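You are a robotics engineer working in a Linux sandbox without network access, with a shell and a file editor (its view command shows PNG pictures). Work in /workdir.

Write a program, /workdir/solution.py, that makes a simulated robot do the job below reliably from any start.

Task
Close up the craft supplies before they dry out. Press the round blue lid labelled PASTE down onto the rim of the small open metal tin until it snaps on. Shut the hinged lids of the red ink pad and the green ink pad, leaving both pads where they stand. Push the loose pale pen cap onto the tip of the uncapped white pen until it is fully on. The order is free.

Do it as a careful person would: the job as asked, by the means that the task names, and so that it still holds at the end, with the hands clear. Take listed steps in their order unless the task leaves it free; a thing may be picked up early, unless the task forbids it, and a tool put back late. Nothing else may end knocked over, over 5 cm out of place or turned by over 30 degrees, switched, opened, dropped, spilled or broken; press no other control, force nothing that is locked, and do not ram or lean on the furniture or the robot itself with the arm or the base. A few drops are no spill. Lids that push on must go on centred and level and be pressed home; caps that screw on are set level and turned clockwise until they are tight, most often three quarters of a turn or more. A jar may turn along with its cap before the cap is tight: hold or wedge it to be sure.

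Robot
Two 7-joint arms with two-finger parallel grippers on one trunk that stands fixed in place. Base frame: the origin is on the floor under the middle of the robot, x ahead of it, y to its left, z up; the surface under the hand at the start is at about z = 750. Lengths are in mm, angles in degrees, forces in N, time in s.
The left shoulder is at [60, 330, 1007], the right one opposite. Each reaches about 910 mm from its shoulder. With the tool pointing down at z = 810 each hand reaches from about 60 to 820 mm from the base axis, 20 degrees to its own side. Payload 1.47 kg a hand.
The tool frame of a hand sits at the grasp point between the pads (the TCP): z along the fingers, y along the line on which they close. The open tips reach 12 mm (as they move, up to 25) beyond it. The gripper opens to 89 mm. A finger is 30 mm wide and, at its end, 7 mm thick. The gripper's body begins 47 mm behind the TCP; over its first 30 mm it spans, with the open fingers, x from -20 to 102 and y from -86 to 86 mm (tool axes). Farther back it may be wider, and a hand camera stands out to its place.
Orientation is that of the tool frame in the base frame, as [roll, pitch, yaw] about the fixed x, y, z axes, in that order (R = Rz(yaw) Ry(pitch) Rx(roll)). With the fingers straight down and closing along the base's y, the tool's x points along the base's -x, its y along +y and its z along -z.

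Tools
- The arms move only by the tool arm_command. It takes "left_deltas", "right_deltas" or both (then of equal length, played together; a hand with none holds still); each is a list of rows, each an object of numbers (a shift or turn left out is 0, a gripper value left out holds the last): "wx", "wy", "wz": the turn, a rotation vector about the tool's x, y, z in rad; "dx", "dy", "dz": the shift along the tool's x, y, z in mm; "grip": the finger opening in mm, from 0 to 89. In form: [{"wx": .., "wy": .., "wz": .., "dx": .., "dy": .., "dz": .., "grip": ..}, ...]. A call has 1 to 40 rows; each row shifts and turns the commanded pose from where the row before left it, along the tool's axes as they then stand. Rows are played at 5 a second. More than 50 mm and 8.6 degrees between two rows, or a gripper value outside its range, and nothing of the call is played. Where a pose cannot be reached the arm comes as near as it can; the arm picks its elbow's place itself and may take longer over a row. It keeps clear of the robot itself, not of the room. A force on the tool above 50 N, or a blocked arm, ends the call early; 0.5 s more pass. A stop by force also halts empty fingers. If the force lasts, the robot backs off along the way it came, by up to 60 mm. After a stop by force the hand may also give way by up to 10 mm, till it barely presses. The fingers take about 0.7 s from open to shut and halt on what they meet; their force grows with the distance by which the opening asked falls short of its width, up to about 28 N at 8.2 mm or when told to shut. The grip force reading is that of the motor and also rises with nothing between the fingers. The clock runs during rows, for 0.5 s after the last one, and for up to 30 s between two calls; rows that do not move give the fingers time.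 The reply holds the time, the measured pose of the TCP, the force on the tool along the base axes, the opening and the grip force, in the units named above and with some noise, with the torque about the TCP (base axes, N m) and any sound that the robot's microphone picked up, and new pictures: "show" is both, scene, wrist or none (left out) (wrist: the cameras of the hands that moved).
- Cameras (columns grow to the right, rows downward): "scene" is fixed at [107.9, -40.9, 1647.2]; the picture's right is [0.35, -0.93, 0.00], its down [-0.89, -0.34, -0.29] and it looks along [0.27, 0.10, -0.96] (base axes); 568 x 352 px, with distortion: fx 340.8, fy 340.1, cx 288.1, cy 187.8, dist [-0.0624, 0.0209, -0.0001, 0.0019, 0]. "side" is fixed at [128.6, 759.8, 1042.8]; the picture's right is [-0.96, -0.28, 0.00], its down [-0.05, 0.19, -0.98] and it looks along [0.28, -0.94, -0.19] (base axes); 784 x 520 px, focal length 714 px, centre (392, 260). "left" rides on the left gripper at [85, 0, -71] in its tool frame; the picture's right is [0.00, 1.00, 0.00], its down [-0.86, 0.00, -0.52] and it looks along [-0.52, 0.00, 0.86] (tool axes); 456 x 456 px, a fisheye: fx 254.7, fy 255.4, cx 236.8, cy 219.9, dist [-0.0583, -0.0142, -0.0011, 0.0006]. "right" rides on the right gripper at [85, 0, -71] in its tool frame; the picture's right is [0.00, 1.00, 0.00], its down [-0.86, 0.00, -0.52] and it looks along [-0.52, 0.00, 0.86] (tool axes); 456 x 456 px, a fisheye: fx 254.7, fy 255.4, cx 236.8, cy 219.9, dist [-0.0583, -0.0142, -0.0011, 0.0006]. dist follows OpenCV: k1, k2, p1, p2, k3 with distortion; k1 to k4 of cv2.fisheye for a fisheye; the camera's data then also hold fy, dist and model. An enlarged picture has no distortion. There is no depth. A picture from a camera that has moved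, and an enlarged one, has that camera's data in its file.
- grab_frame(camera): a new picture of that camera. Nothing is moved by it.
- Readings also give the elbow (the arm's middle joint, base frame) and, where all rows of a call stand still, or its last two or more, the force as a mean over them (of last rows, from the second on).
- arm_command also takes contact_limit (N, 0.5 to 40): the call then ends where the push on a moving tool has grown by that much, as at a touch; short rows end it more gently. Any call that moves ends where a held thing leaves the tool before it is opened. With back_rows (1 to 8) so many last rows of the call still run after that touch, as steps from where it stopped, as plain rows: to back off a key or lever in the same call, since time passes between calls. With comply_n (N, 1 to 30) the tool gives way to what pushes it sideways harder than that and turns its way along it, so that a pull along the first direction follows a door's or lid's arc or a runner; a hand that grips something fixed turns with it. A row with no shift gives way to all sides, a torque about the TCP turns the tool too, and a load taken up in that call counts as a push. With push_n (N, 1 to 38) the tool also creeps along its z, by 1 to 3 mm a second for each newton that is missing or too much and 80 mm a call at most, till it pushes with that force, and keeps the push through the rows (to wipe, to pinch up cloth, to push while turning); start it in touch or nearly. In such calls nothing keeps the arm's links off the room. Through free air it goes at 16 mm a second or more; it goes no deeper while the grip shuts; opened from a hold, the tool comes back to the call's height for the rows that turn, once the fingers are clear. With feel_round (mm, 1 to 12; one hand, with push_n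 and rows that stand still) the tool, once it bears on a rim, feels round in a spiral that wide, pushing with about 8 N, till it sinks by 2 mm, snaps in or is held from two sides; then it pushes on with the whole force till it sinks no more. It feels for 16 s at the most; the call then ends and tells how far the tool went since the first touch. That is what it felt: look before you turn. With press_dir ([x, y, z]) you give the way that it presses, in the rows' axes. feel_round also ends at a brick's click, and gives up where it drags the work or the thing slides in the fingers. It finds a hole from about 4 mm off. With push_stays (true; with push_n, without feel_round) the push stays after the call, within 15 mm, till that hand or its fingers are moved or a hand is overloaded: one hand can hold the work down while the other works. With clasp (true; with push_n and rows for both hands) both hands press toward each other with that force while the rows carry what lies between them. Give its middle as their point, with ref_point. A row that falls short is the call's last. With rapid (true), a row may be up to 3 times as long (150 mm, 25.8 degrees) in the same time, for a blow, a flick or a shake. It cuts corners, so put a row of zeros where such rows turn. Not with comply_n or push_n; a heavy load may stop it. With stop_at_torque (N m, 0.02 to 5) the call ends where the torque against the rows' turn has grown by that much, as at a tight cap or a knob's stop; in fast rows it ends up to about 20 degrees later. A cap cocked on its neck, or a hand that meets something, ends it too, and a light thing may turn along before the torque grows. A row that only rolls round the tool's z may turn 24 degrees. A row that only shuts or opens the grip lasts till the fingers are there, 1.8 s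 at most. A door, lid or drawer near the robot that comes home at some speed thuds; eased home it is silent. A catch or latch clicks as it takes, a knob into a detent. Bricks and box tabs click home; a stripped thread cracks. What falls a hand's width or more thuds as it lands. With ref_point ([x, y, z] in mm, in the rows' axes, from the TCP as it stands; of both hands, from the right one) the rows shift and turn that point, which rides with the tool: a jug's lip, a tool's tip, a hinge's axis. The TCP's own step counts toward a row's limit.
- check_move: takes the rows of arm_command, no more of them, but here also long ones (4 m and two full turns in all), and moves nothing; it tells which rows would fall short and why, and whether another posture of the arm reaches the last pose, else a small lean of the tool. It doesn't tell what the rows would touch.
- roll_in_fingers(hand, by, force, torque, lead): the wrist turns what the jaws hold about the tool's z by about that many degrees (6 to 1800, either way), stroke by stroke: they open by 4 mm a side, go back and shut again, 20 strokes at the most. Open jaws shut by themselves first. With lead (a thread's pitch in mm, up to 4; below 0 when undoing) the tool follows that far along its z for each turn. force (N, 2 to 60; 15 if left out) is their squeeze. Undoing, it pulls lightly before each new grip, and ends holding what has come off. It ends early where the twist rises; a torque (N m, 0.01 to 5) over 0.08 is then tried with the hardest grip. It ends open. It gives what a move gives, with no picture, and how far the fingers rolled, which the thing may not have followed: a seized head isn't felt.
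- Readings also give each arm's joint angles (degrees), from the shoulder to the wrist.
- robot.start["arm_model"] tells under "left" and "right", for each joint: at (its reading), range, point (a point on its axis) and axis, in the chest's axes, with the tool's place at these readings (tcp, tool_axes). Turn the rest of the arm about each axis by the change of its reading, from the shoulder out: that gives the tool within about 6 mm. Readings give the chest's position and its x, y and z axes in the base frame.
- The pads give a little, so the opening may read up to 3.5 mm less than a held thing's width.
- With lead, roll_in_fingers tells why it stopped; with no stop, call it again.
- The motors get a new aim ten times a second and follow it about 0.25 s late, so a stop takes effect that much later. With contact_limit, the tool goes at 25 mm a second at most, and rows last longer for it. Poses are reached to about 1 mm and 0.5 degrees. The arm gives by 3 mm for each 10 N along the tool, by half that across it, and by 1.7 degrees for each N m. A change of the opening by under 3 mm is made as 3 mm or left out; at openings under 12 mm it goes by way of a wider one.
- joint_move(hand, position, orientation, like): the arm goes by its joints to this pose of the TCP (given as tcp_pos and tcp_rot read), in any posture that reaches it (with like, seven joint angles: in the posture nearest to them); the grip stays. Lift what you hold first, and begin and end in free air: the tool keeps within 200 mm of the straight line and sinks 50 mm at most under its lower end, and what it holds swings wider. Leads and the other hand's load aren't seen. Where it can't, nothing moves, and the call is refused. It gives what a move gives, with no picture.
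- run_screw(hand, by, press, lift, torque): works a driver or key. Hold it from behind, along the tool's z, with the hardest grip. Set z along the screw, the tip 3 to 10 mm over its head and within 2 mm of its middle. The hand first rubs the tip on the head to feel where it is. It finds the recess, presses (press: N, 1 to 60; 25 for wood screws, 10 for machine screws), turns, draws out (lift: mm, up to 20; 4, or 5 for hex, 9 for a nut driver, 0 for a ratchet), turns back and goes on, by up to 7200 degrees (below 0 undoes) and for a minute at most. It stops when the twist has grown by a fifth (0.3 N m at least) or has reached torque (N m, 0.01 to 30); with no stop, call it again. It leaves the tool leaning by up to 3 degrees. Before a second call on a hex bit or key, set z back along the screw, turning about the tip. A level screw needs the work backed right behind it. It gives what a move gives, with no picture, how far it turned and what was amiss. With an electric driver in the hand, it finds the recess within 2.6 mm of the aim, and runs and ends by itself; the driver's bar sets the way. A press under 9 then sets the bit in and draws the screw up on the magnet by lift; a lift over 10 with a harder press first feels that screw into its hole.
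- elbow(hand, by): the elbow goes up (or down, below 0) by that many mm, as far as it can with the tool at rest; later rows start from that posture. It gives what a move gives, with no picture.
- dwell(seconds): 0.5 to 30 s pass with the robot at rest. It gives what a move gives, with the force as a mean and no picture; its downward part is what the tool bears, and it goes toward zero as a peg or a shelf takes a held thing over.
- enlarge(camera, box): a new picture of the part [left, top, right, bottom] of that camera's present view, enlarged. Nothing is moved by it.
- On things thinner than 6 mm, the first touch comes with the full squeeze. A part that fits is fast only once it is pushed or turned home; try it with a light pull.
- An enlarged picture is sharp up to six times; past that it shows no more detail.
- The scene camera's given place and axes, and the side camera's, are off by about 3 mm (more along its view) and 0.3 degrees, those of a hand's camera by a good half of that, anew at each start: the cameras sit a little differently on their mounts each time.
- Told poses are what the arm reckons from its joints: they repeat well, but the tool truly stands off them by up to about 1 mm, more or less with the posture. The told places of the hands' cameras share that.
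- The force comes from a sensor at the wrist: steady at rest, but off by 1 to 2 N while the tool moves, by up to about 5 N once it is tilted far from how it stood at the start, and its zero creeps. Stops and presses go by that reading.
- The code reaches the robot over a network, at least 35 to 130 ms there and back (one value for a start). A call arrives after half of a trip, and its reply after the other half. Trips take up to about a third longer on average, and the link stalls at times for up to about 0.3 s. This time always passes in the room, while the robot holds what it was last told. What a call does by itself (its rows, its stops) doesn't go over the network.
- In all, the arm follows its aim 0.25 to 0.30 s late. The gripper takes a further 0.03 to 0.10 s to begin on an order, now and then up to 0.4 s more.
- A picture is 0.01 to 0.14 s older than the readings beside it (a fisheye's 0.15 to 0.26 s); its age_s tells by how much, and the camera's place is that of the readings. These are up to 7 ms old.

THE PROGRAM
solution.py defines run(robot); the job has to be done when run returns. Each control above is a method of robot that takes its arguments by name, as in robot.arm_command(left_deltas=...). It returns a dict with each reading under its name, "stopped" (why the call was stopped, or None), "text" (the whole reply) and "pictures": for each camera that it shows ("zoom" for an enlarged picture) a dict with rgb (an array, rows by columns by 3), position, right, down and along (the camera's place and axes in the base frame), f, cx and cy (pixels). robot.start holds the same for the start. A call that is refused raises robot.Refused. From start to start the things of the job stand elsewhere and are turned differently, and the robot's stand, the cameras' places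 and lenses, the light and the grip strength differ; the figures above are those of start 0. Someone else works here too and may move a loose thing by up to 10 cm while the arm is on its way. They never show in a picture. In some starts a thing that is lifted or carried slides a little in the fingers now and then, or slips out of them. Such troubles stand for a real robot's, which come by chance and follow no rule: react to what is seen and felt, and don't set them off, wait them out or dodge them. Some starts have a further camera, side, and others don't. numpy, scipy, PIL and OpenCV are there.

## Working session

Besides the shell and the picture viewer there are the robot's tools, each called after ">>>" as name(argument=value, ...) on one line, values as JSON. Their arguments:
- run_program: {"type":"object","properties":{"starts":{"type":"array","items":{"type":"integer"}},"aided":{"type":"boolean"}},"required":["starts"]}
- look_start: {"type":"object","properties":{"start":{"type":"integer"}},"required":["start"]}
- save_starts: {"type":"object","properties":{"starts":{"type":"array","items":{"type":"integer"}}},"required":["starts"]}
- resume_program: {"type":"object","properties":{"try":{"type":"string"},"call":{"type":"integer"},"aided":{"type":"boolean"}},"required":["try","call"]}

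Start 0 reads:
clock: 0.0
left_tcp_pos: [424.2, 184.8, 1051.5]
left_tcp_rot: [-180.0, 0.0, -180.0]
left_force: [0.0, 0.0, 0.0]
left_wrist_torque: [0.0, 0.0, 0.0]
left_grip_width: 88.9
left_grip_force: 0.1
left_joint angles: [39.0, -17.6, -14.9, 120.3, -4.6, 76.8, -154.1]
left_elbow: [37.1, 366.1, 1302.0]
right_tcp_pos: [469.9, -198.8, 982.3]
right_tcp_rot: [180.0, -0.1, -180.0]
right_force: [0.0, 0.0, 0.0]
right_wrist_torque: [0.0, 0.0, 0.0]
right_grip_width: 88.9
right_grip_force: 0.0
right_joint angles: [85.7, -18.3, -61.9, 122.5, -17.4, 67.4, -148.0]
right_elbow: [101.1, -402.1, 1293.0]
chest position: [0.2, -0.2, 1007.0]
chest axes: [[1.0, -0.0002, 0.0], [0.0002, 1.0, 0.0], [0.0, 0.0, 1.0]]
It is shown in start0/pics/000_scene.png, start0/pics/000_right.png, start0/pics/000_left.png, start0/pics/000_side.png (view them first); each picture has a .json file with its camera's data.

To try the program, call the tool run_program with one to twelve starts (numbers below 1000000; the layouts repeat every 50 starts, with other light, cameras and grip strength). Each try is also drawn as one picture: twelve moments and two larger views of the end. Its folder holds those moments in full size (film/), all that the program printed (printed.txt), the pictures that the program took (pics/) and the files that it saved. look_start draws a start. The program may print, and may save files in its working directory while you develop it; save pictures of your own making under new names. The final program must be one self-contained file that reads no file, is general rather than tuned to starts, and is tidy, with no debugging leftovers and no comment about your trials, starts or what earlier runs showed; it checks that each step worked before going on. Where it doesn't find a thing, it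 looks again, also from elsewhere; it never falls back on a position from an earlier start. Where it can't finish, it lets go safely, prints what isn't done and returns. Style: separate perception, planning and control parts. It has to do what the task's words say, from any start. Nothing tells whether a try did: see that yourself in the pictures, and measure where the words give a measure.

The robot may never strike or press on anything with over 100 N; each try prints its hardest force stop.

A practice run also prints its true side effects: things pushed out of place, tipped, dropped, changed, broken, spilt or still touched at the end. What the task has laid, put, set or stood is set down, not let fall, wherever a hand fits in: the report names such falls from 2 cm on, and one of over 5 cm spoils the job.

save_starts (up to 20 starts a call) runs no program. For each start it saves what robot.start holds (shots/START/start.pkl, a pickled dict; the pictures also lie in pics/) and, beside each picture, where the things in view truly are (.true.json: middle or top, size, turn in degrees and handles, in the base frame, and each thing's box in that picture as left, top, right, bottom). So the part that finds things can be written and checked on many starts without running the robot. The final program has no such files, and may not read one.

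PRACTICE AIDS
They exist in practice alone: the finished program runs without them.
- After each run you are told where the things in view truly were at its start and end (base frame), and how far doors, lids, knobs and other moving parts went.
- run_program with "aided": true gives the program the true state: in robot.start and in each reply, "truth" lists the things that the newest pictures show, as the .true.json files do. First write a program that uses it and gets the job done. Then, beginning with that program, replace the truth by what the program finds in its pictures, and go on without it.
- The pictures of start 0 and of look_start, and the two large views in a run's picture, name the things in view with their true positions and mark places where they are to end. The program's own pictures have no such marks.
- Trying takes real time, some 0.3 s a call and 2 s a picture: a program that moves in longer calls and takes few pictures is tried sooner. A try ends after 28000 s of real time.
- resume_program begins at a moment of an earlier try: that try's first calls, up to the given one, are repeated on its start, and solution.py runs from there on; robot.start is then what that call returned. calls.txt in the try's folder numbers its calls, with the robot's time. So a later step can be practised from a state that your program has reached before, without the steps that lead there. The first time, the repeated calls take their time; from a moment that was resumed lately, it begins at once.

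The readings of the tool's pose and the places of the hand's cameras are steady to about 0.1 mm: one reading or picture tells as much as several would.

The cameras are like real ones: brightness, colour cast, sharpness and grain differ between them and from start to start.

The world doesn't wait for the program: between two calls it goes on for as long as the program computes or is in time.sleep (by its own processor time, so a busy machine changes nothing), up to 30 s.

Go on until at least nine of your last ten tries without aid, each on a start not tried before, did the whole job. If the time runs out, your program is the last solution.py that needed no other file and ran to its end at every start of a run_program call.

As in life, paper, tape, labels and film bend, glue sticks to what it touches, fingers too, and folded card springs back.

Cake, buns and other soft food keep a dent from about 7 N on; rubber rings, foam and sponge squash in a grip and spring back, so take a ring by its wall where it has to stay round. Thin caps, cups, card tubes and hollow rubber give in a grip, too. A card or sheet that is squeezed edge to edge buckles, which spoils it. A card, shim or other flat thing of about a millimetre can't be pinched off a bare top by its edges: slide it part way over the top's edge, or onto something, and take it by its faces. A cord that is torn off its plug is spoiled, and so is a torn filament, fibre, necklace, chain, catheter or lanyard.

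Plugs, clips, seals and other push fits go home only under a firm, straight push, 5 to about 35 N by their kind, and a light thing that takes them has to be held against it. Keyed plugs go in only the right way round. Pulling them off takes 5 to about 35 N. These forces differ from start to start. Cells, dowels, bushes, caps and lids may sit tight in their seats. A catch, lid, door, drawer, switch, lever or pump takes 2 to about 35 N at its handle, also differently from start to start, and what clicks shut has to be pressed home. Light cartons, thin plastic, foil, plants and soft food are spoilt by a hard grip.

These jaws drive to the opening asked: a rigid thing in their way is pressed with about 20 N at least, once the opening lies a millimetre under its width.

```bash
cd /workdir; ls -laR . | head -50; cat start0/pics/*.json; nproc; python3 -c "import cv2, scipy, numpy; print(cv2.__version__, scipy.__version__, numpy.__version__)"
```

```text
.:
total 16
drwxr-xr-x  4 agent agent 4096 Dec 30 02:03 .
drwxr-xr-x 22 root  root  4096 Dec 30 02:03 ..
drwxr-xr-x  2 agent agent 4096 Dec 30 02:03 pics
drwxr-xr-x  3 agent agent 4096 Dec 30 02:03 start0

./pics:
total 8
drwxr-xr-x 2 agent agent 4096 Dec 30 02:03 .
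drwxr-xr-x 4 agent agent 4096 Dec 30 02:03 ..

./start0:
total 12
drwxr-xr-x 3 agent agent 4096 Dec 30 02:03 .
drwxr-xr-x 4 agent agent 4096 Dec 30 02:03 ..
drwxr-xr-x 2 agent agent 4096 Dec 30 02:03 pics

./start0/pics:
total 1340
drwxr-xr-x 2 agent agent   4096 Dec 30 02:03 .
drwxr-xr-x 3 agent agent   4096 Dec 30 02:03 ..
-rw-r--r-- 1 agent agent    269 Jan  1  1970 000_left.json
-rw-r--r-- 1 agent agent 289526 Jan  1  1970 000_left.png
-rw-r--r-- 1 agent agent    270 Jan  1  1970 000_right.json
-rw-r--r-- 1 agent agent 273893 Jan  1  1970 000_right.png
-rw-r--r-- 1 agent agent    274 Jan  1  1970 000_scene.json
-rw-r--r-- 1 agent agent 317309 Jan  1  1970 000_scene.png
-rw-r--r-- 1 agent agent    195 Jan  1  1970 000_side.json
-rw-r--r-- 1 agent agent 462682 Jan  1  1970 000_side.png
{"position": [339.0, 184.6, 1122.0], "right": [0.0003, 1.0, -0.0006], "down": [0.8555, 0.0, 0.5178], "along": [0.5178, -0.0006, -0.8555], "f": 254.7, "cx": 236.8, "cy": 219.9, "fy": 255.4, "dist": [-0.0583, -0.0142, -0.0011, 0.0006], "model": "fisheye", "age_s": 0.191}{"position": [384.7, -199.5, 1053.5], "right": [0.0007, 1.0, -0.0009], "down": [0.856, -0.0001, 0.517], "along": [0.517, -0.0012, -0.856], "f": 254.7, "cx": 236.8, "cy": 219.9, "fy": 255.4, "dist": [-0.0583, -0.0142, -0.0011, 0.0006], "model": "fisheye", "age_s": 0.202}{"position": [107.9, -40.9, 1647.2], "right": [0.355, -0.9349, 0.0], "down": [-0.8942, -0.3395, -0.2917], "along": [0.2727, 0.1036, -0.9565], "f": 340.8, "cx": 288.1, "cy": 187.8, "fy": 340.1, "dist": [-0.0624, 0.0209, -0.0001, 0.0019, 0], "model": "radial", "age_s": 0.029}{"position": [128.6, 759.8, 1042.8], "right": [-0.9591, -0.2832, 0.0], "down": [-0.0546, 0.1851, -0.9812], "along": [0.2778, -0.941, -0.193], "f": 714.3, "cx": 392.0, "cy": 260.0, "age_s":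 0.026}2
4.12.0 1.16.1 2.3.5
```

View /workdir/start0/pics/000_scene.png

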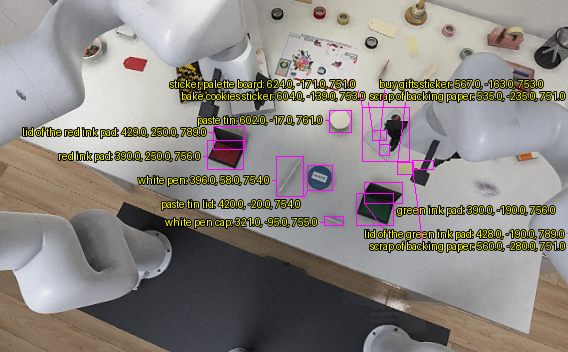

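View /workdir/start0/pics/000_right.png

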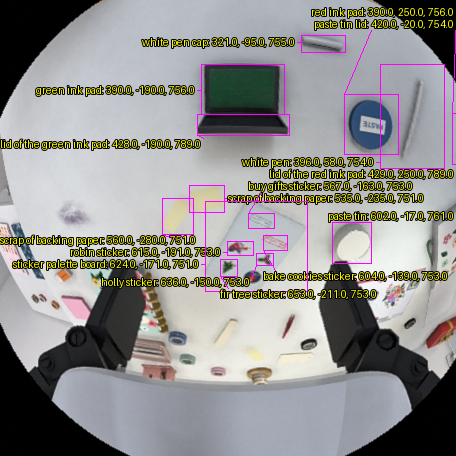

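View /workdir/start0/pics/000_left.png

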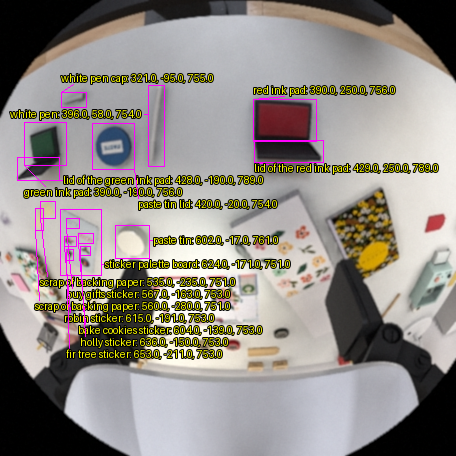

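View /workdir/start0/pics/000_side.png

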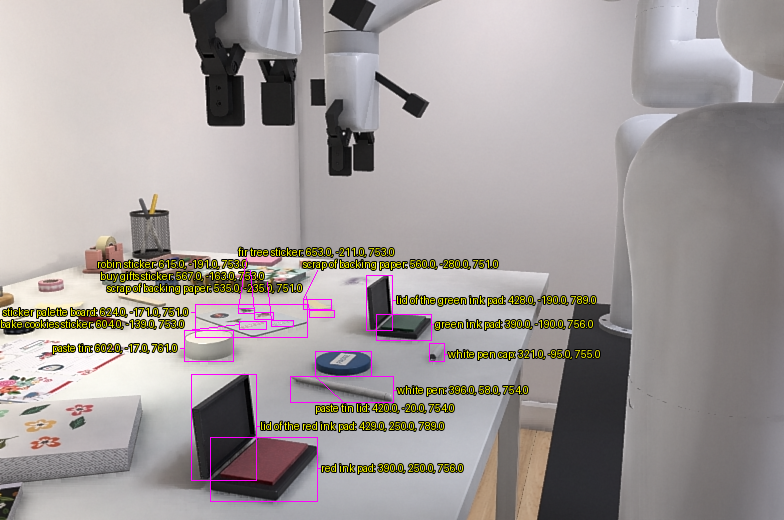

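>>> save_starts(starts=[0,1,2,3,4,5,6,7,8,9,10,11,12,13,14,15,16,17,18,19])

```text
shots/0: start.pkl, pics/000_scene.true.json, pics/000_right.true.json, pics/000_left.true.json, pics/000_side.true.json
shots/1: start.pkl, pics/000_scene.true.json, pics/000_right.true.json, pics/000_left.true.json, pics/000_side.true.json
shots/2: start.pkl, pics/000_scene.true.json, pics/000_right.true.json, pics/000_left.true.json, pics/000_side.true.json
shots/3: start.pkl, pics/000_scene.true.json, pics/000_right.true.json, pics/000_left.true.json, pics/000_side.true.json
shots/4: start.pkl, pics/000_scene.true.json, pics/000_right.true.json, pics/000_left.true.json, pics/000_side.true.json
shots/5: start.pkl, pics/000_scene.true.json, pics/000_right.true.json, pics/000_left.true.json, pics/000_side.true.json
shots/6: start.pkl, pics/000_scene.true.json, pics/000_right.true.json, pics/000_left.true.json, pics/000_side.true.json
shots/7: start.pkl, pics/000_scene.true.json, pics/000_right.true.json, pics/000_left.true.json, pics/000_side.true.json
shots/8: start.pkl, pics/000_scene.true.json, pics/000_right.true.json, pics/000_left.true.json, pics/000_side.true.json
shots/9: start.pkl, pics/000_scene.true.json, pics/000_right.true.json, pics/000_left.true.json, pics/000_side.true.json
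shots/10: start.pkl, pics/000_scene.true.json, pics/000_right.true.json, pics/000_left.true.json, pics/000_side.true.json
shots/11: start.pkl, pics/000_scene.true.json, pics/000_right.true.json, pics/000_left.true.json, pics/000_side.true.json
shots/12: start.pkl, pics/000_scene.true.json, pics/000_right.true.json, pics/000_left.true.json, pics/000_side.true.json
shots/13: start.pkl, pics/000_scene.true.json, pics/000_right.true.json, pics/000_left.true.json, pics/000_side.true.json
shots/14: start.pkl, pics/000_scene.true.json, pics/000_right.true.json, pics/000_left.true.json, pics/000_side.true.json
shots/15: start.pkl, pics/000_scene.true.json, pics/000_right.true.json, pics/000_left.true.json, pics/000_side.true.json
shots/16: start.pkl, pics/000_scene.true.json, pics/000_right.true.json, pics/000_left.true.json, pics/000_side.true.json
shots/17: start.pkl, pics/000_scene.true.json, pics/000_right.true.json, pics/000_left.true.json, pics/000_side.true.json
shots/18: start.pkl, pics/000_scene.true.json, pics/000_right.true.json, pics/000_left.true.json, pics/000_side.true.json
shots/19: start.pkl, pics/000_scene.true.json, pics/000_right.true.json, pics/000_left.true.json, pics/000_side.true.json
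```

```bash
cd /workdir; ls shots/0 shots/0/pics; cat shots/0/pics/000_scene.true.json; echo; python3 -c "
import pickle
s=pickle.load(open('shots/0/start.pkl','rb'))
for k,v in s.items():
    if k=='pictures':
        for c,p in v.items():
            print(c,{a:(b if a!='rgb' else b.shape) for a,b in p.items()})
    else: print(k,v)
"
```

```text
shots/0:
pics
start.pkl

shots/0/pics:
000_left.json
000_left.png
000_left.true.json
000_right.json
000_right.png
000_right.true.json
000_scene.json
000_scene.png
000_scene.true.json
000_side.json
000_side.png
000_side.true.json
{"time_s": 0.0, "things": [{"name": "paste tin", "centre": [602.0, -17.0, 761.0], "size": [60.0, 60.0, 22.0], "yaw": -147.0, "tilt": 0, "foot_top_z": [750.0, 772.0], "box": [329, 110, 351, 132]}, {"name": "lid of the red ink pad", "centre": [429.0, 250.0, 789.0], "moves": "turns", "axis": [0.0, 1.0, 0.0], "pivot": [421.0, 250.0, 759.0], "now": 95.0, "shut_open": [0.0, 125.0], "box": [213, 126, 244, 149]}, {"name": "lid of the green ink pad", "centre": [428.0, -190.0, 789.0], "moves": "turns", "axis": [0.0, 1.0, 0.0], "pivot": [420.0, -190.0, 759.0], "now": 95.0, "shut_open": [0.0, 125.0], "box": [364, 182, 402, 203]}, {"name": "white pen", "centre": [396.0, 58.0, 754.0], "size": [9.0, 9.0, 134.0], "yaw": -102.0, "tilt": 90, "foot_top_z": [749.0, 760.0], "box": [276, 156, 303, 196]}, {"name": "green ink pad", "centre": [390.0, -190.0, 756.0], "size": [85.0, 60.0, 13.0], "yaw": -90.0, "tilt": 0, "foot_top_z": [750.0, 763.0], "box": [356, 193, 393, 225]}, {"name": "scrap of backing paper", "centre": [535.0, -235.0, 751.0], "corners": [[555.0, -251.0, 751.0], [546.0, -212.0, 751.0], [515.0, -219.0, 752.0], [523.0, -258.0, 752.0]], "top_z": 752.0, "own_corners": [[515.0, -219.0, 752.0], [523.0, -258.0, 752.0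], [555.0, -251.0, 751.0], [546.0, -212.0, 751.0]], "lies_open": 1.0, "box": [397, 162, 413, 174]}, {"name": "buy gifts sticker", "centre": [567.0, -163.0, 753.0], "corners": [[580.0, -146.0, 753.0], [573.0, -143.0, 753.0], [555.0, -179.0, 753.0], [561.0, -183.0, 753.0]], "top_z": 753.0, "own_corners": [[566.0, -150.0, 753.0], [555.0, -179.0, 753.0], [568.0, -175.0, 753.0], [580.0, -146.0, 753.0]], "lies_open": 1.0, "box": [379, 144, 389, 155]}, {"name": "scrap of backing paper", "centre": [560.0, -280.0, 751.0], "corners": [[589.0, -287.0, 753.0], [544.0, -255.0, 752.0], [531.0, -273.0, 752.0], [576.0, -305.0, 753.0]], "top_z": 753.0, "own_corners": [[544.0, -255.0, 752.0], [531.0, -273.0, 752.0], [576.0, -305.0, 753.0], [589.0, -287.0, 753.0]], "lies_open": 1.0, "box": [412, 160, 433, 169]}, {"name": "robin sticker", "centre": [615.0, -191.0, 753.0], "corners": [[624.0, -205.0, 753.0], [622.0, -174.0, 753.0], [603.0, -181.0, 753.0], [604.0, -208.0, 753.0]], "top_z": 753.0, "own_corners": [[603.0, -181.0, 753.0], [604.0, -208.0, 753.0], [624.0, -205.0, 753.0], [625.0, -177.0, 753.0]], "lies_open": 1.0}, {"name": "bake cookies sticker", "centre": [604.0, -139.0, 753.0], "corners": [[618.0, -118.0, 753.0], [612.0, -115.0, 753.0], [590.0, -159.0, 753.0], [596.0, -162.0, 754.0]], "top_z": 754.0, "own_corners": [[604.0, -124.0, 753.0], [590.0, -159.0, 753.0], [604.0, -153.0, 753.0], [618.0, -118.0, 753.0]], "lies_open": 1.0, "box": [372, 130, 386, 140]}, {"name": "sticker palette board", "centre": [624.0, -171.0, 751.0], "size": [100.0, 150.0, 3.0], "yaw": -117.0, "tilt": 0, "foot_top_z": [750.0, 753.0], "box": [362, 107, 409, 161]}, {"name": "holly sticker", "centre": [636.0, -150.0, 753.0], "corners": [[651.0, -147.0, 753.0], [646.0, -137.0, 753.0], [623.0, -153.0, 753.0],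 [631.0, -166.0, 753.0]], "top_z": 753.0, "own_corners": [[627.0, -143.0, 753.0], [631.0, -166.0, 753.0], [640.0, -165.0, 753.0], [646.0, -137.0, 753.0]], "lies_open": 1.0}, {"name": "white pen cap", "centre": [321.0, -95.0, 755.0], "size": [10.0, 12.0, 50.0], "yaw": -180.0, "tilt": 90, "foot_top_z": [750.0, 760.0], "box": [324, 216, 343, 225]}, {"name": "paste tin lid", "centre": [420.0, -20.0, 754.0], "size": [69.0, 68.0, 9.0], "yaw": -90.0, "tilt": 0, "foot_top_z": [750.0, 759.0], "box": [307, 165, 332, 190]}, {"name": "fir tree sticker", "centre": [653.0, -211.0, 753.0], "corners": [[671.0, -214.0, 753.0], [644.0, -195.0, 753.0], [635.0, -212.0, 753.0], [666.0, -223.0, 753.0]], "top_z": 753.0, "own_corners": [[640.0, -197.0, 753.0], [639.0, -216.0, 753.0], [666.0, -223.0, 753.0], [666.0, -206.0, 753.0]], "lies_open": 1.0}, {"name": "red ink pad", "centre": [390.0, 250.0, 756.0], "size": [85.0, 60.0, 13.0], "yaw": -90.0, "tilt": 0, "foot_top_z": [750.0, 763.0], "box": [207, 140, 243, 169]}]}
stopped None
text clock: 0.0
left_tcp_pos: [424.2, 184.8, 1051.5]
left_tcp_rot: [-180.0, 0.0, -180.0]
left_force: [0.0, 0.0, 0.0]
left_wrist_torque: [0.0, 0.0, 0.0]
left_grip_width: 88.9
left_grip_force: 0.1
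left_joint angles: [39.0, -17.6, -14.9, 120.3, -4.6, 76.8, -154.1]
left_elbow: [37.1, 366.1, 1302.0]
right_tcp_pos: [469.9, -198.8, 982.3]
right_tcp_rot: [180.0, -0.1, -180.0]
right_force: [0.0, 0.0, 0.0]
right_wrist_torque: [0.0, 0.0, 0.0]
right_grip_width: 88.9
right_grip_force: 0.0
right_joint angles: [85.7, -18.3, -61.9, 122.5, -17.4, 67.4, -148.0]
right_elbow: [101.1, -402.1, 1293.0]
chest position: [0.2, -0.2, 1007.0]
chest axes: [[1.0, -0.0002, 0.0], [0.0002, 1.0, 0.0], [0.0, 0.0, 1.0]]
clock 0.0
left_tcp_pos [424.2, 184.8, 1051.5]
left_tcp_rot [-180.0, 0.0, -180.0]
left_force [0.0, 0.0, 0.0]
left_wrist_torque [0.0, 0.0, 0.0]
left_grip_width 88.9
left_grip_force 0.1
left_joint angles [39.0, -17.6, -14.9, 120.3, -4.6, 76.8, -154.1]
left_elbow [37.1, 366.1, 1302.0]
right_tcp_pos [469.9, -198.8, 982.3]
right_tcp_rot [180.0, -0.1, -180.0]
right_force [0.0, 0.0, 0.0]
right_wrist_torque [0.0, 0.0, 0.0]
right_grip_width 88.9
right_grip_force 0.0
right_joint angles [85.7, -18.3, -61.9, 122.5, -17.4, 67.4, -148.0]
right_elbow [101.1, -402.1, 1293.0]
chest position [0.2, -0.2, 1007.0]
chest axes [[1.0, -0.0002, 0.0], [0.0002, 1.0, 0.0], [0.0, 0.0, 1.0]]
scene {'position': array([ 107.9,  -40.9, 1647.2]), 'right': array([ 0.355 , -0.9349,  0.    ]), 'down': array([-0.8942, -0.3395, -0.2917]), 'along': array([ 0.2727,  0.1036, -0.9565]), 'f': 340.8, 'cx': 288.1, 'cy': 187.8, 'fy': 340.1, 'dist': array([-0.0624,  0.0209, -0.0001,  0.0019,  0.    ]), 'model': 'radial', 'age_s': 0.029, 'rgb': (352, 568, 3)}
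right {'position': array([ 384.7, -199.5, 1053.5]), 'right': array([ 7.e-04,  1.e+00, -9.e-04]), 'down': array([ 8.56e-01, -1.00e-04,  5.17e-01]), 'along': array([ 0.517 , -0.0012, -0.856 ]), 'f': 254.7, 'cx': 236.8, 'cy': 219.9, 'fy': 255.4, 'dist': array([-0.0583, -0.0142, -0.0011,  0.0006]), 'model': 'fisheye', 'age_s': 0.202, 'rgb': (456, 456, 3)}
left {'position': array([ 339. ,  184.6, 1122. ]), 'right': array([ 3.e-04,  1.e+00, -6.e-04]), 'down': array([0.8555, 0.    , 0.5178]), 'along': array([ 5.178e-01, -6.000e-04, -8.555e-01]), 'f': 254.7, 'cx': 236.8, 'cy': 219.9, 'fy': 255.4, 'dist': array([-0.0583, -0.0142, -0.0011,  0.0006]), 'model': 'fisheye', 'age_s': 0.191, 'rgb': (456, 456, 3)}
side {'position': array([ 128.6,  759.8, 1042.8]), 'right': array([-0.9591, -0.2832,  0.    ]), 'down': array([-0.0546,  0.1851, -0.9812]), 'along': array([ 0.2778, -0.941 , -0.193 ]), 'f': 714.3, 'cx': 392.0, 'cy': 260.0, 'age_s': 0.026, 'rgb': (520, 784, 3)}
arm_model {'left': {'at': [39.01, -17.6, -14.85, 120.34, -4.56, 76.76, -154.14], 'range': [[-175.0, 175.0], [-116.0, 118.0], [-175.0, 175.0], [-3.0, 181.0], [-175.0, 175.0], [-95.0, 178.0], [-175.0, 175.0]], 'point': [[60.0, 330.0, 0.0], [60.0, 330.0, 0.0], [-8.8, 385.8, 279.3], [37.2, 365.8, 294.6], [355.8, 218.1, 291.3], [355.8, 218.1, 291.3], [424.2, 185.0, 194.3]], 'axis': [[0.0, 0.0, -1.0], [0.6295, 0.777, 0.0], [0.235, -0.1903, -0.9532], [0.4186, 0.9049, -0.0775], [-0.8758, 0.4248, 0.2293], [0.4364, 0.8998, -0.0001], [0.0003, 0.0, 1.0]], 'slides': [False, False, False, False, False, False, False], 'tcp': [424.1, 185.0, 44.5], 'tool_axes': [[-1.0, 0.0002, 0.0003], [0.0002, 1.0, 0.0], [-0.0003, 0.0, -1.0]]}, 'right': {'at': [85.72, -18.26, -61.89, 122.47, -17.42, 67.4, -148.0], 'range': [[-175.0, 175.0], [-116.0, 118.0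], [-175.0, 175.0], [-3.0, 181.0], [-175.0, 175.0], [-95.0, 178.0], [-175.0, 175.0]], 'point': [[60.0, -330.0, 0.0], [60.0, -330.0, 0.0], [53.1, -421.6, 278.2], [101.1, -401.6, 286.0], [405.7, -238.9, 222.3], [405.7, -238.9, 222.3], [470.0, -198.7, 125.2]], 'axis': [[0.0, 0.0, 1.0], [-0.9972, 0.0747, 0.0], [-0.0234, -0.3125, 0.9496], [-0.4072, 0.8705, 0.2764], [0.7829, 0.4886, -0.3853], [-0.5293, 0.8484, 0.0002], [-0.001, -0.0004, -1.0]], 'slides': [False, False, False, False, False, False, False], 'tcp': [469.9, -198.7, -24.6], 'tool_axes': [[-1.0, 0.0006, 0.001], [0.0006, 1.0, -0.0004], [-0.001, -0.0004, -1.0]]}}
```

>>> save_starts(starts=[20,21,22,23,24,25,26,27,28,29,30,31,32,33,34,35,36,37,38,39])

```text
shots/20: start.pkl, pics/000_scene.true.json, pics/000_right.true.json, pics/000_left.true.json, pics/000_side.true.json
shots/21: start.pkl, pics/000_scene.true.json, pics/000_right.true.json, pics/000_left.true.json, pics/000_side.true.json
shots/22: start.pkl, pics/000_scene.true.json, pics/000_right.true.json, pics/000_left.true.json, pics/000_side.true.json
shots/23: start.pkl, pics/000_scene.true.json, pics/000_right.true.json, pics/000_left.true.json, pics/000_side.true.json
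shots/24: start.pkl, pics/000_scene.true.json, pics/000_right.true.json, pics/000_left.true.json, pics/000_side.true.json
shots/25: start.pkl, pics/000_scene.true.json, pics/000_right.true.json, pics/000_left.true.json, pics/000_side.true.json
shots/26: start.pkl, pics/000_scene.true.json, pics/000_right.true.json, pics/000_left.true.json, pics/000_side.true.json
shots/27: start.pkl, pics/000_scene.true.json, pics/000_right.true.json, pics/000_left.true.json, pics/000_side.true.json
shots/28: start.pkl, pics/000_scene.true.json, pics/000_right.true.json, pics/000_left.true.json, pics/000_side.true.json
shots/29: start.pkl, pics/000_scene.true.json, pics/000_right.true.json, pics/000_left.true.json, pics/000_side.true.json
shots/30: start.pkl, pics/000_scene.true.json, pics/000_right.true.json, pics/000_left.true.json, pics/000_side.true.json
shots/31: start.pkl, pics/000_scene.true.json, pics/000_right.true.json, pics/000_left.true.json, pics/000_side.true.json
shots/32: start.pkl, pics/000_scene.true.json, pics/000_right.true.json, pics/000_left.true.json, pics/000_side.true.json
shots/33: start.pkl, pics/000_scene.true.json, pics/000_right.true.json, pics/000_left.true.json, pics/000_side.true.json
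shots/34: start.pkl, pics/000_scene.true.json, pics/000_right.true.json, pics/000_left.true.json, pics/000_side.true.json
shots/35: start.pkl, pics/000_scene.true.json, pics/000_right.true.json, pics/000_left.true.json, pics/000_side.true.json
shots/36: start.pkl, pics/000_scene.true.json, pics/000_right.true.json, pics/000_left.true.json, pics/000_side.true.json
shots/37: start.pkl, pics/000_scene.true.json, pics/000_right.true.json, pics/000_left.true.json, pics/000_side.true.json
shots/38: start.pkl, pics/000_scene.true.json, pics/000_right.true.json, pics/000_left.true.json, pics/000_side.true.json
shots/39: start.pkl, pics/000_scene.true.json, pics/000_right.true.json, pics/000_left.true.json, pics/000_side.true.json
```

```bash
cd /workdir; mkdir -p dev; cat > dev/common.py <<'EOF'
import pickle, json, glob, numpy as np
def load(i):
    s=pickle.load(open(f'/workdir/shots/{i}/start.pkl','rb'))
    T={}
    for f in glob.glob(f'/workdir/shots/{i}/pics/*.true.json'):
        for t in json.load(open(f))['things']:
            T.setdefault(t['name'],t)
    return s,T
EOF
cd dev; python3 -c "
from common import *
names=set()
for i in range(40):
    s,T=load(i)
    names|=set(T)
    print(i, list(s['pictures']), 'L',s['left_tcp_pos'],'R',s['right_tcp_pos'], s['chest position'])
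    for n in ['paste tin','paste tin lid','white pen','white pen cap','red ink pad','green ink pad']:
        t=T.get(n)
        print('    ',n, t and (t['centre'],t['size'],t['yaw'],t['tilt'],t['foot_top_z'])) if i<8 else None
    for n in ['lid of the red ink pad','lid of the green ink pad']:
        t=T.get(n)
        print('    ',n, t and (t['centre'],t['axis'],t['pivot'],t['now'],t['shut_open'])) if i<8 else None
print(names)
"
```

```text
0 ['scene', 'right', 'left', 'side'] L [424.2, 184.8, 1051.5] R [469.9, -198.8, 982.3] [0.2, -0.2, 1007.0]
     paste tin ([602.0, -17.0, 761.0], [60.0, 60.0, 22.0], -147.0, 0, [750.0, 772.0])
     paste tin lid ([420.0, -20.0, 754.0], [69.0, 68.0, 9.0], -90.0, 0, [750.0, 759.0])
     white pen ([396.0, 58.0, 754.0], [9.0, 9.0, 134.0], -102.0, 90, [749.0, 760.0])
     white pen cap ([321.0, -95.0, 755.0], [10.0, 12.0, 50.0], -180.0, 90, [750.0, 760.0])
     red ink pad ([390.0, 250.0, 756.0], [85.0, 60.0, 13.0], -90.0, 0, [750.0, 763.0])
     green ink pad ([390.0, -190.0, 756.0], [85.0, 60.0, 13.0], -90.0, 0, [750.0, 763.0])
     lid of the red ink pad ([429.0, 250.0, 789.0], [0.0, 1.0, 0.0], [421.0, 250.0, 759.0], 95.0, [0.0, 125.0])
     lid of the green ink pad ([428.0, -190.0, 789.0], [0.0, 1.0, 0.0], [420.0, -190.0, 759.0], 95.0, [0.0, 125.0])
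1 ['scene', 'right', 'left', 'side'] L [533.4, 185.6, 958.7] R [494.4, -248.2, 993.4] [-0.2, 0.1, 1006.9]
     paste tin ([351.0, 189.0, 761.0], [60.0, 60.0, 22.0], -42.0, 0, [750.0, 772.0])
     paste tin lid None
     white pen ([446.0, 7.0, 754.0], [9.0, 9.0, 134.0], -102.0, 90, [749.0, 760.0])
     white pen cap None
     red ink pad ([440.0, 200.0, 756.0], [85.0, 60.0, 13.0], -90.0, 0, [750.0, 763.0])
     green ink pad ([440.0, -240.0, 756.0], [85.0, 60.0, 13.0], -90.0, 0, [750.0, 763.0])
     lid of the red ink pad ([479.0, 200.0, 789.0], [0.0, 1.0, 0.0], [471.0, 200.0, 759.0], 95.0, [0.0, 125.0])
     lid of the green ink pad ([478.0, -240.0, 789.0], [0.0, 1.0, 0.0], [470.0, -240.0, 759.0], 95.0, [0.0, 125.0])
2 ['scene', 'right', 'left', 'side'] L [441.2, 139.8, 1007.5] R [413.5, -209.1, 1018.1] [0.0, 0.0, 1007.1]
     paste tin ([624.0, -34.0, 761.0], [60.0, 60.0, 22.0], -171.0, 0, [750.0, 772.0])
     paste tin lid ([470.0, -70.0, 754.0], [69.0, 68.0, 9.0], -90.0, 0, [750.0, 759.0])
     white pen ([446.0, 7.0, 754.0], [9.0, 9.0, 134.0], -102.0, 90, [749.0, 760.0])
     white pen cap ([371.0, -145.0, 755.0], [10.0, 12.0, 50.0], -180.0, 90, [750.0, 760.0])
     red ink pad ([440.0, 200.0, 756.0], [85.0, 60.0, 13.0], -90.0, 0, [750.0, 763.0])
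     green ink pad ([440.0, -240.0, 756.0], [85.0, 60.0, 13.0], -90.0, 0, [750.0, 763.0])
     lid of the red ink pad ([479.0, 200.0, 789.0], [0.0, 1.0, 0.0], [471.0, 200.0, 759.0], 95.0, [0.0, 125.0])
     lid of the green ink pad ([478.0, -240.0, 789.0], [0.0, 1.0, 0.0], [470.0, -240.0, 759.0], 95.0, [0.0, 125.0])
3 ['scene', 'right', 'left', 'side'] L [449.7, 108.8, 981.3] R [564.8, -325.4, 1023.0] [-0.0, -0.1, 1007.2]
     paste tin ([299.0, 20.0, 761.0], [60.0, 60.0, 22.0], -6.0, 0, [750.0, 772.0])
     paste tin lid ([470.0, -70.0, 754.0], [69.0, 68.0, 9.0], -90.0, 0, [750.0, 759.0])
     white pen ([446.0, 8.0, 754.0], [9.0, 9.0, 134.0], -102.0, 90, [749.0, 760.0])
     white pen cap None
     red ink pad ([440.0, 200.0, 756.0], [85.0, 60.0, 13.0], -90.0, 0, [750.0, 763.0])
     green ink pad ([440.0, -240.0, 756.0], [85.0, 60.0, 13.0], -90.0, 0, [750.0, 763.0])
     lid of the red ink pad ([479.0, 200.0, 789.0], [0.0, 1.0, 0.0], [471.0, 200.0, 759.0], 95.0, [0.0, 125.0])
     lid of the green ink pad ([479.0, -240.0, 789.0], [0.0, 1.0, 0.0], [471.0, -240.0, 759.0], 95.0, [0.0, 125.0])
4 ['scene', 'right', 'left', 'side'] L [442.3, 135.8, 984.1] R [503.2, -210.1, 984.4] [0.1, 0.0, 1007.1]
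     paste tin ([439.0, 79.0, 761.0], [60.0, 60.0, 22.0], 78.0, 0, [750.0, 772.0])
     paste tin lid ([470.0, -70.0, 754.0], [69.0, 68.0, 9.0], -90.0, 0, [750.0, 759.0])
     white pen ([446.0, 7.0, 754.0], [9.0, 9.0, 134.0], -102.0, 90, [749.0, 760.0])
     white pen cap ([371.0, -145.0, 755.0], [10.0, 12.0, 50.0], -180.0, 90, [750.0, 760.0])
     red ink pad ([440.0, 200.0, 756.0], [85.0, 60.0, 13.0], -90.0, 0, [750.0, 763.0])
     green ink pad ([440.0, -240.0, 756.0], [85.0, 60.0, 13.0], -90.0, 0, [750.0, 763.0])
     lid of the red ink pad ([479.0, 200.0, 789.0], [0.0, 1.0, 0.0], [471.0, 200.0, 759.0], 95.0, [0.0, 125.0])
     lid of the green ink pad ([478.0, -240.0, 789.0], [0.0, 1.0, 0.0], [470.0, -240.0, 759.0], 95.0, [0.0, 125.0])
5 ['scene', 'right', 'left', 'side'] L [627.6, 215.4, 962.6] R [473.3, -269.8, 989.3] [-0.0, -0.1, 1007.1]
     paste tin ([252.0, 144.0, 761.0], [60.0, 60.0, 22.0], -153.0, 0, [750.0, 772.0])
     paste tin lid None
     white pen ([396.0, 8.0, 754.0], [9.0, 9.0, 134.0], -102.0, 90, [749.0, 760.0])
     white pen cap None
     red ink pad None
     green ink pad None
     lid of the red ink pad ([429.0, 200.0, 789.0], [0.0, 1.0, 0.0], [421.0, 200.0, 759.0], 95.0, [0.0, 125.0])
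     lid of the green ink pad ([428.0, -240.0, 789.0], [0.0, 1.0, 0.0], [420.0, -240.0, 759.0], 95.0, [0.0, 125.0])
6 ['scene', 'right', 'left', 'side'] L [387.8, 55.4, 1058.0] R [490.1, -274.4, 997.7] [-0.0, 0.1, 1007.0]
     paste tin ([679.0, -83.0, 761.0], [60.0, 60.0, 22.0], 141.0, 0, [750.0, 772.0])
     paste tin lid ([470.0, -120.0, 754.0], [69.0, 68.0, 9.0], -90.0, 0, [750.0, 759.0])
     white pen ([446.0, -43.0, 754.0], [9.0, 9.0, 134.0], -102.0, 90, [749.0, 760.0])
     white pen cap ([371.0, -195.0, 755.0], [10.0, 12.0, 50.0], -180.0, 90, [750.0, 760.0])
     red ink pad ([440.0, 150.0, 756.0], [85.0, 60.0, 13.0], -90.0, 0, [750.0, 763.0])
     green ink pad ([440.0, -290.0, 756.0], [85.0, 60.0, 13.0], -90.0, 0, [750.0, 763.0])
     lid of the red ink pad ([479.0, 150.0, 789.0], [0.0, 1.0, 0.0], [471.0, 150.0, 759.0], 95.0, [0.0, 125.0])
     lid of the green ink pad ([478.0, -290.0, 789.0], [0.0, 1.0, 0.0], [470.0, -290.0, 759.0], 95.0, [0.0, 125.0])
7 ['scene', 'right', 'left', 'side'] L [565.0, 138.9, 957.7] R [538.2, -229.3, 981.3] [0.0, 0.1, 1007.0]
     paste tin ([309.0, -21.0, 761.0], [60.0, 60.0, 22.0], 24.0, 0, [750.0, 772.0])
     paste tin lid None
     white pen ([446.0, 7.0, 754.0], [9.0, 9.0, 134.0], -102.0, 90, [749.0, 760.0])
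     white pen cap None
     red ink pad ([440.0, 200.0, 756.0], [85.0, 60.0, 13.0], -90.0, 0, [750.0, 763.0])
     green ink pad ([440.0, -240.0, 756.0], [85.0, 60.0, 13.0], -90.0, 0, [750.0, 763.0])
     lid of the red ink pad ([479.0, 200.0, 789.0], [0.0, 1.0, 0.0], [471.0, 200.0, 759.0], 95.0, [0.0, 125.0])
     lid of the green ink pad ([478.0, -240.0, 789.0], [0.0, 1.0, 0.0], [470.0, -240.0, 759.0], 95.0, [0.0, 125.0])
8 ['scene', 'right', 'left', 'side'] L [440.4, 142.0, 982.5] R [502.9, -252.2, 970.2] [-0.0, 0.1, 1007.0]
9 ['scene', 'right', 'left', 'side'] L [475.0, 185.6, 988.6] R [578.2, -176.6, 966.0] [-0.0, 0.1, 1006.9]
10 ['scene', 'right', 'left', 'side'] L [422.1, 189.4, 1026.4] R [468.5, -272.9, 1009.3] [0.0, -0.2, 1006.9]
11 ['scene', 'right', 'left', 'side'] L [479.8, 173.4, 986.0] R [427.4, -178.0, 1028.3] [-0.1, 0.0, 1007.0]
12 ['scene', 'right', 'left', 'side'] L [487.2, 158.8, 953.5] R [441.2, -277.3, 989.2] [-0.1, 0.0, 1007.2]
13 ['scene', 'right', 'left', 'side'] L [488.0, 117.2, 984.2] R [426.4, -240.8, 1058.0] [-0.0, 0.0, 1006.9]
14 ['scene', 'right', 'left', 'side'] L [437.9, 150.1, 1008.0] R [497.6, -224.6, 989.2] [0.0, -0.1, 1006.8]
15 ['scene', 'right', 'left', 'side'] L [572.2, 164.8, 953.8] R [398.1, -235.3, 1046.8] [0.1, 0.0, 1007.1]
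16 ['scene', 'right', 'left', 'side'] L [446.0, 121.1, 998.5] R [394.6, -241.6, 1043.4] [0.1, 0.0, 1007.0]
17 ['scene', 'right', 'left', 'side'] L [477.3, 135.5, 952.6] R [415.0, -204.6, 1023.1] [0.1, -0.1, 1007.0]
18 ['scene', 'right', 'left', 'side'] L [444.1, 129.1, 1028.0] R [394.2, -242.9, 1058.0] [-0.1, -0.2, 1006.9]
19 ['scene', 'right', 'left', 'side'] L [430.8, 168.6, 1028.3] R [555.2, -250.8, 955.2] [-0.1, -0.1, 1007.1]
20 ['scene', 'right', 'left', 'side'] L [445.1, 128.1, 1036.6] R [558.0, -237.7, 952.3] [0.0, 0.1, 1007.0]
21 ['scene', 'right', 'left', 'side'] L [444.2, 127.1, 1040.3] R [516.8, -344.1, 976.1] [0.1, 0.1, 1007.1]
22 ['scene', 'right', 'left', 'side'] L [471.8, 250.8, 956.7] R [419.2, -195.6, 1057.6] [0.1, 0.0, 1007.2]
23 ['scene', 'right', 'left', 'side'] L [491.5, 211.1, 975.9] R [468.6, -254.8, 1020.2] [0.0, -0.0, 1006.8]
24 ['scene', 'right', 'left', 'side'] L [438.2, 148.0, 1015.9] R [418.6, -199.2, 1038.7] [-0.1, -0.0, 1007.2]
25 ['scene', 'right', 'left', 'side'] L [442.0, 137.3, 1032.0] R [396.8, -238.5, 1058.4] [0.2, -0.1, 1007.1]
26 ['scene', 'right', 'left', 'side'] L [454.7, 226.7, 986.8] R [427.3, -178.8, 1050.9] [-0.1, -0.0, 1007.0]
27 ['scene', 'right', 'left', 'side'] L [445.9, 125.1, 995.3] R [531.7, -252.2, 988.4] [0.1, 0.2, 1007.0]
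28 ['scene', 'right', 'left', 'side'] L [450.4, 105.4, 1026.7] R [461.2, -265.3, 1017.3] [0.1, -0.0, 1007.0]
29 ['scene', 'right', 'left', 'side'] L [456.7, 77.1, 987.1] R [392.0, -248.0, 1058.4] [-0.1, -0.1, 1007.1]
30 ['scene', 'right', 'left', 'side'] L [509.4, 96.6, 1011.7] R [406.8, -306.3, 1034.4] [0.1, 0.1, 1007.0]
31 ['scene', 'right', 'left', 'side'] L [555.7, 173.1, 951.8] R [417.0, -257.4, 1057.9] [0.1, -0.1, 1006.9]
32 ['scene', 'right', 'left', 'side'] L [427.3, 177.8, 1020.9] R [393.8, -242.7, 1057.3] [-0.0, -0.0, 1006.9]
33 ['scene', 'right', 'left', 'side'] L [566.1, 250.2, 967.2] R [558.9, -167.9, 961.9] [-0.1, 0.1, 1007.0]
34 ['scene', 'right', 'left', 'side'] L [444.8, 128.2, 996.1] R [479.0, -242.5, 962.2] [-0.2, 0.0, 1007.0]
35 ['scene', 'right', 'left', 'side'] L [434.1, 159.8, 1013.0] R [596.3, -260.1, 994.8] [0.2, 0.1, 1006.9]
36 ['scene', 'right', 'left', 'side'] L [432.0, 166.0, 995.9] R [570.7, -168.4, 976.8] [0.1, -0.1, 1006.9]
37 ['scene', 'right', 'left', 'side'] L [433.8, 160.9, 992.6] R [502.2, -191.6, 953.5] [0.1, 0.0, 1007.0]
38 ['scene', 'right', 'left', 'side'] L [450.8, 104.7, 977.7] R [385.8, -255.8, 1058.3] [0.0, 0.1, 1007.1]
39 ['scene', 'right', 'left', 'side'] L [477.6, 238.4, 993.8] R [441.6, -137.2, 1032.1] [0.1, -0.2, 1006.9]
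{'lid of the red ink pad', 'leafy blossom sticker', 'paste tin lid', 'buy gifts sticker', 'pink flower sticker', 'leaf sticker', 'amber flower sticker', 'fir tree sticker', 'olive sprig sticker', 'bake cookies sticker', 'green ink pad', 'red ink pad', 'white pen cap', 'paste tin', 'holly sticker', 'white pen', 'scrap of backing paper', 'green elastic of the sticker book', 'robin sticker', 'mint flower sticker', 'lid of the green ink pad', 'orange flower sticker', 'flower sticker book', 'wrap presents sticker', 'sticker palette board'}
```

```bash
cd /workdir/dev; python3 -c "
from common import *
for i in range(40):
    s,T=load(i)
    o=[]
    for n in ['paste tin','paste tin lid','white pen','white pen cap','red ink pad','green ink pad']:
        t=T.get(n)
        o.append('%-22s'%(('%d,%d,%d'%(t['centre'][0],t['centre'][1],t['yaw'])) if t else '-'))
    for n in ['lid of the red ink pad','lid of the green ink pad']:
        t=T.get(n)
        o.append(str(t and (t['now'],t['axis'][:2])))
    print(i,' '.join(o), s['pictures']['scene']['position'], s['pictures']['scene']['rgb'].shape, s['pictures']['left']['rgb'].shape)
"
python3 -c "
from common import *
import cv2
for k in range(3):
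  ims=[]
  for i in range(k*12,k*12+12):
    s,T=load(i)
    im=s['pictures']['scene']['rgb']
    im=cv2.resize(im,(568,352)).copy()
    cv2.putText(im,str(i),(5,25),0,0.9,(255,0,0),2)
    ims.append(im)
  M=np.vstack([np.hstack(ims[r*3:r*3+3]) for r in range(4)])
  cv2.imwrite(f'/tmp/scenes{k}.png',M[:,:,::-1])
"
```

```text
0 602,-17,-147           420,-20,-90            396,58,-102            321,-95,-180           390,250,-90            390,-190,-90           (95.0, [0.0, 1.0]) (95.0, [0.0, 1.0]) [ 107.9  -40.9 1647.2] (352, 568, 3) (456, 456, 3)
1 351,189,-42            -                      446,7,-102             -                      440,200,-90            440,-240,-90           (95.0, [0.0, 1.0]) (95.0, [0.0, 1.0]) [  99.2   62.7 1637. ] (352, 568, 3) (456, 456, 3)
2 624,-34,-171           470,-70,-90            446,7,-102             371,-145,-180          440,200,-90            440,-240,-90           (95.0, [0.0, 1.0]) (95.0, [0.0, 1.0]) [ 537.6   37.8 2018.4] (352, 568, 3) (456, 456, 3)
3 299,20,-6              470,-70,-90            446,8,-102             -                      440,200,-90            440,-240,-90           (95.0, [0.0, 1.0]) (95.0, [0.0, 1.0]) [ 119.6   54.7 1721.3] (352, 568, 3) (456, 456, 3)
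4 439,79,78              470,-70,-90            446,7,-102             371,-145,-180          440,200,-90            440,-240,-90           (95.0, [0.0, 1.0]) (95.0, [0.0, 1.0]) [ 140.7 -184.6 1623.9] (352, 568, 3) (456, 456, 3)
5 252,144,-153           -                      396,8,-102             -                      -                      -                      (95.0, [0.0, 1.0]) (95.0, [0.0, 1.0]) [ 217.    43.3 1751.8] (352, 568, 3) (456, 456, 3)
6 679,-83,141            470,-120,-90           446,-43,-102           371,-195,-180          440,150,-90            440,-290,-90           (95.0, [0.0, 1.0]) (95.0, [0.0, 1.0]) [ 499.3   85.8 1692.1] (352, 568, 3) (456, 456, 3)
7 309,-21,24             -                      446,7,-102             -                      440,200,-90            440,-240,-90           (95.0, [0.0, 1.0]) (95.0, [0.0, 1.0]) [ 356.6   39.5 1679.5] (352, 568, 3) (456, 456, 3)
8 602,64,-138            470,-70,-90            446,7,-102             371,-145,-180          440,200,-90            440,-240,-90           (95.0, [0.0, 1.0]) (95.0, [0.0, 1.0]) [ 220.2 -132.7 1651.3] (352, 568, 3) (456, 456, 3)
9 545,152,1              520,-20,-90            496,57,-102            421,-95,-180           490,250,-90            490,-190,-90           (95.0, [0.0, 1.0]) (95.0, [0.0, 1.0]) [  87.2  120.3 1606.8] (352, 568, 3) (456, 456, 3)
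10 595,-27,-150           470,-70,-90            446,7,-102             371,-145,-180          440,200,-90            440,-240,-90           (95.0, [0.0, 1.0]) (95.0, [0.0, 1.0]) [ 183.8  -22.8 1659.8] (352, 568, 3) (456, 456, 3)
11 627,13,147             520,-70,-90            496,7,-102             421,-145,-180          490,200,-90            490,-240,-90           (95.0, [0.0, 1.0]) (95.0, [0.0, 1.0]) [ 597.9  -97.1 1998. ] (352, 568, 3) (456, 456, 3)
12 630,-51,64             -                      446,7,-102             371,-145,-180          440,200,-90            440,-240,-90           (95.0, [0.0, 1.0]) (95.0, [0.0, 1.0]) [ 295.8  -41.4 1690.7] (352, 568, 3) (456, 456, 3)
13 269,2,146              -                      396,-42,-102           -                      390,150,-90            -                      (95.0, [0.0, 1.0]) (95.0, [0.0, 1.0]) [8.0000e-01 1.2480e+02 1.6188e+03] (352, 568, 3) (456, 456, 3)
14 661,-23,98             470,-70,-90            446,7,-102             371,-145,-180          440,200,-90            440,-240,-90           (95.0, [0.0, 1.0]) (95.0, [0.0, 1.0]) [ 196.9 -269.5 1990.7] (352, 568, 3) (456, 456, 3)
15 585,-21,-142           -                      446,-43,-102           -                      440,150,-90            -                      (95.0, [0.0, 1.0]) (95.0, [0.0, 1.0]) [ 514.2 -179.8 1653.4] (352, 568, 3) (456, 456, 3)
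16 425,91,-92             470,-70,-90            446,7,-102             371,-145,-180          440,200,-90            440,-240,-90           (95.0, [0.0, 1.0]) (95.0, [0.0, 1.0]) [  58.2   25.2 1618.4] (352, 568, 3) (456, 456, 3)
17 393,82,-170            -                      396,8,-102             -                      390,200,-90            390,-240,-90           (95.0, [0.0, 1.0]) (95.0, [0.0, 1.0]) [ 195.5 -188.  1636.2] (352, 568, 3) (456, 456, 3)
18 452,239,-91            470,-120,-90           446,-43,-102           371,-195,-180          440,150,-90            440,-290,-90           (95.0, [0.0, 1.0]) (95.0, [0.0, 1.0]) [ 624.1  -65.1 1642.8] (352, 568, 3) (456, 456, 3)
19 612,25,45              470,-70,-90            446,7,-102             -                      440,200,-90            440,-240,-90           (95.0, [0.0, 1.0]) (95.0, [0.0, 1.0]) [ 505.2  -66.9 1670.3] (352, 568, 3) (456, 456, 3)
20 698,-84,-150           470,-70,-90            446,7,-102             371,-145,-180          -                      440,-240,-90           (95.0, [0.0, 1.0]) (95.0, [0.0, 1.0]) [ 384.3 -316.  1657.3] (352, 568, 3) (456, 456, 3)
21 612,-5,-124            -                      446,-43,-102           371,-195,-180          440,150,-90            440,-290,-90           (95.0, [0.0, 1.0]) (95.0, [0.0, 1.0]) [ 356.4 -350.7 1656.3] (352, 568, 3) (456, 456, 3)
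22 624,-3,-138            -                      446,57,-102            -                      440,250,-90            440,-190,-90           (95.0, [0.0, 1.0]) (95.0, [0.0, 1.0]) [ 234.6  158.1 1651.4] (352, 568, 3) (456, 456, 3)
23 353,193,-18            -                      446,7,-102             -                      440,200,-90            440,-240,-90           (95.0, [0.0, 1.0]) (95.0, [0.0, 1.0]) [  95.2   -3.2 1641.4] (352, 568, 3) (456, 456, 3)
24 638,-17,-133           520,-20,-90            496,57,-102            421,-95,-180           490,250,-90            490,-190,-90           (95.0, [0.0, 1.0]) (95.0, [0.0, 1.0]) [ 318.6  125.5 2004. ] (352, 568, 3) (456, 456, 3)
25 710,57,-178            520,-70,-90            496,7,-102             421,-145,-180          490,200,-90            490,-240,-90           (95.0, [0.0, 1.0]) (95.0, [0.0, 1.0]) [ 432.9  149.2 1669.2] (352, 568, 3) (456, 456, 3)
26 690,85,81              520,-20,-90            496,57,-102            421,-95,-180           490,250,-90            490,-190,-90           (95.0, [0.0, 1.0]) (95.0, [0.0, 1.0]) [ 717.7  158.  1622.3] (352, 568, 3) (456, 456, 3)
27 541,-33,-134           -                      396,8,-102             -                      390,200,-90            390,-240,-90           (95.0, [0.0, 1.0]) (95.0, [0.0, 1.0]) [ 174.6 -124.  1659.6] (352, 568, 3) (456, 456, 3)
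28 647,-82,2              520,-70,-90            496,7,-102             421,-145,-180          490,200,-90            490,-240,-90           (95.0, [0.0, 1.0]) (95.0, [0.0, 1.0]) [ 585.1  142.6 1644.9] (352, 568, 3) (456, 456, 3)
29 472,53,-12             470,-120,-90           446,-43,-102           371,-195,-180          440,150,-90            440,-290,-90           (95.0, [0.0, 1.0]) (95.0, [0.0, 1.0]) [  50.3   76.6 1981.6] (352, 568, 3) (456, 456, 3)
30 594,-68,75             -                      396,-42,-102           -                      390,150,-90            390,-290,-90           (95.0, [0.0, 1.0]) (95.0, [0.0, 1.0]) [ 229.1 -143.  1687. ] (352, 568, 3) (456, 456, 3)
31 660,-90,-106           -                      446,7,-102             -                      440,200,-90            -                      (95.0, [0.0, 1.0]) (95.0, [0.0, 1.0]) [ 287.9   37.7 1687.7] (352, 568, 3) (456, 456, 3)
32 320,80,-56             470,-70,-90            446,7,-102             371,-145,-180          440,200,-90            440,-240,-90           (95.0, [0.0, 1.0]) (95.0, [0.0, 1.0]) [ 199.6   16.9 1673.3] (352, 568, 3) (456, 456, 3)
33 368,215,149            520,-20,-90            496,57,-102            421,-95,-180           490,250,-90            490,-190,-90           (95.0, [0.0, 1.0]) (95.0, [0.0, 1.0]) [ 206.3 -196.2 1643.6] (352, 568, 3) (456, 456, 3)
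34 635,70,80              470,-70,-90            446,7,-102             371,-145,-180          440,200,-90            440,-240,-90           (95.0, [0.0, 1.0]) (95.0, [0.0, 1.0]) [ 241.9  -69.3 1663.9] (352, 568, 3) (456, 456, 3)
35 588,9,-48              470,-20,-90            446,57,-102            -                      440,250,-90            440,-190,-90           (95.0, [0.0, 1.0]) (95.0, [0.0, 1.0]) [ 190.4 -108.5 1679.4] (352, 568, 3) (456, 456, 3)
36 359,154,70             520,-20,-90            496,57,-102            421,-95,-180           490,250,-90            490,-190,-90           (95.0, [0.0, 1.0]) (95.0, [0.0, 1.0]) [ -72.   157.8 1952.1] (352, 568, 3) (456, 456, 3)
37 559,117,172            470,-20,-90            446,57,-102            371,-95,-180           440,250,-90            440,-190,-90           (95.0, [0.0, 1.0]) (95.0, [0.0, 1.0]) [ 111.4 -138.  1595.2] (352, 568, 3) (456, 456, 3)
38 610,-67,-53            420,-70,-90            396,8,-102             -                      390,200,-90            390,-240,-90           (95.0, [0.0, 1.0]) (95.0, [0.0, 1.0]) [ 116.  -170.3 1645.5] (352, 568, 3) (456, 456, 3)
39 302,165,67             470,-20,-90            446,57,-102            371,-95,-180           440,250,-90            440,-190,-90           (95.0, [0.0, 1.0]) (95.0, [0.0, 1.0]) [  69.   174.3 1648.3] (352, 568, 3) (456, 456, 3)
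```

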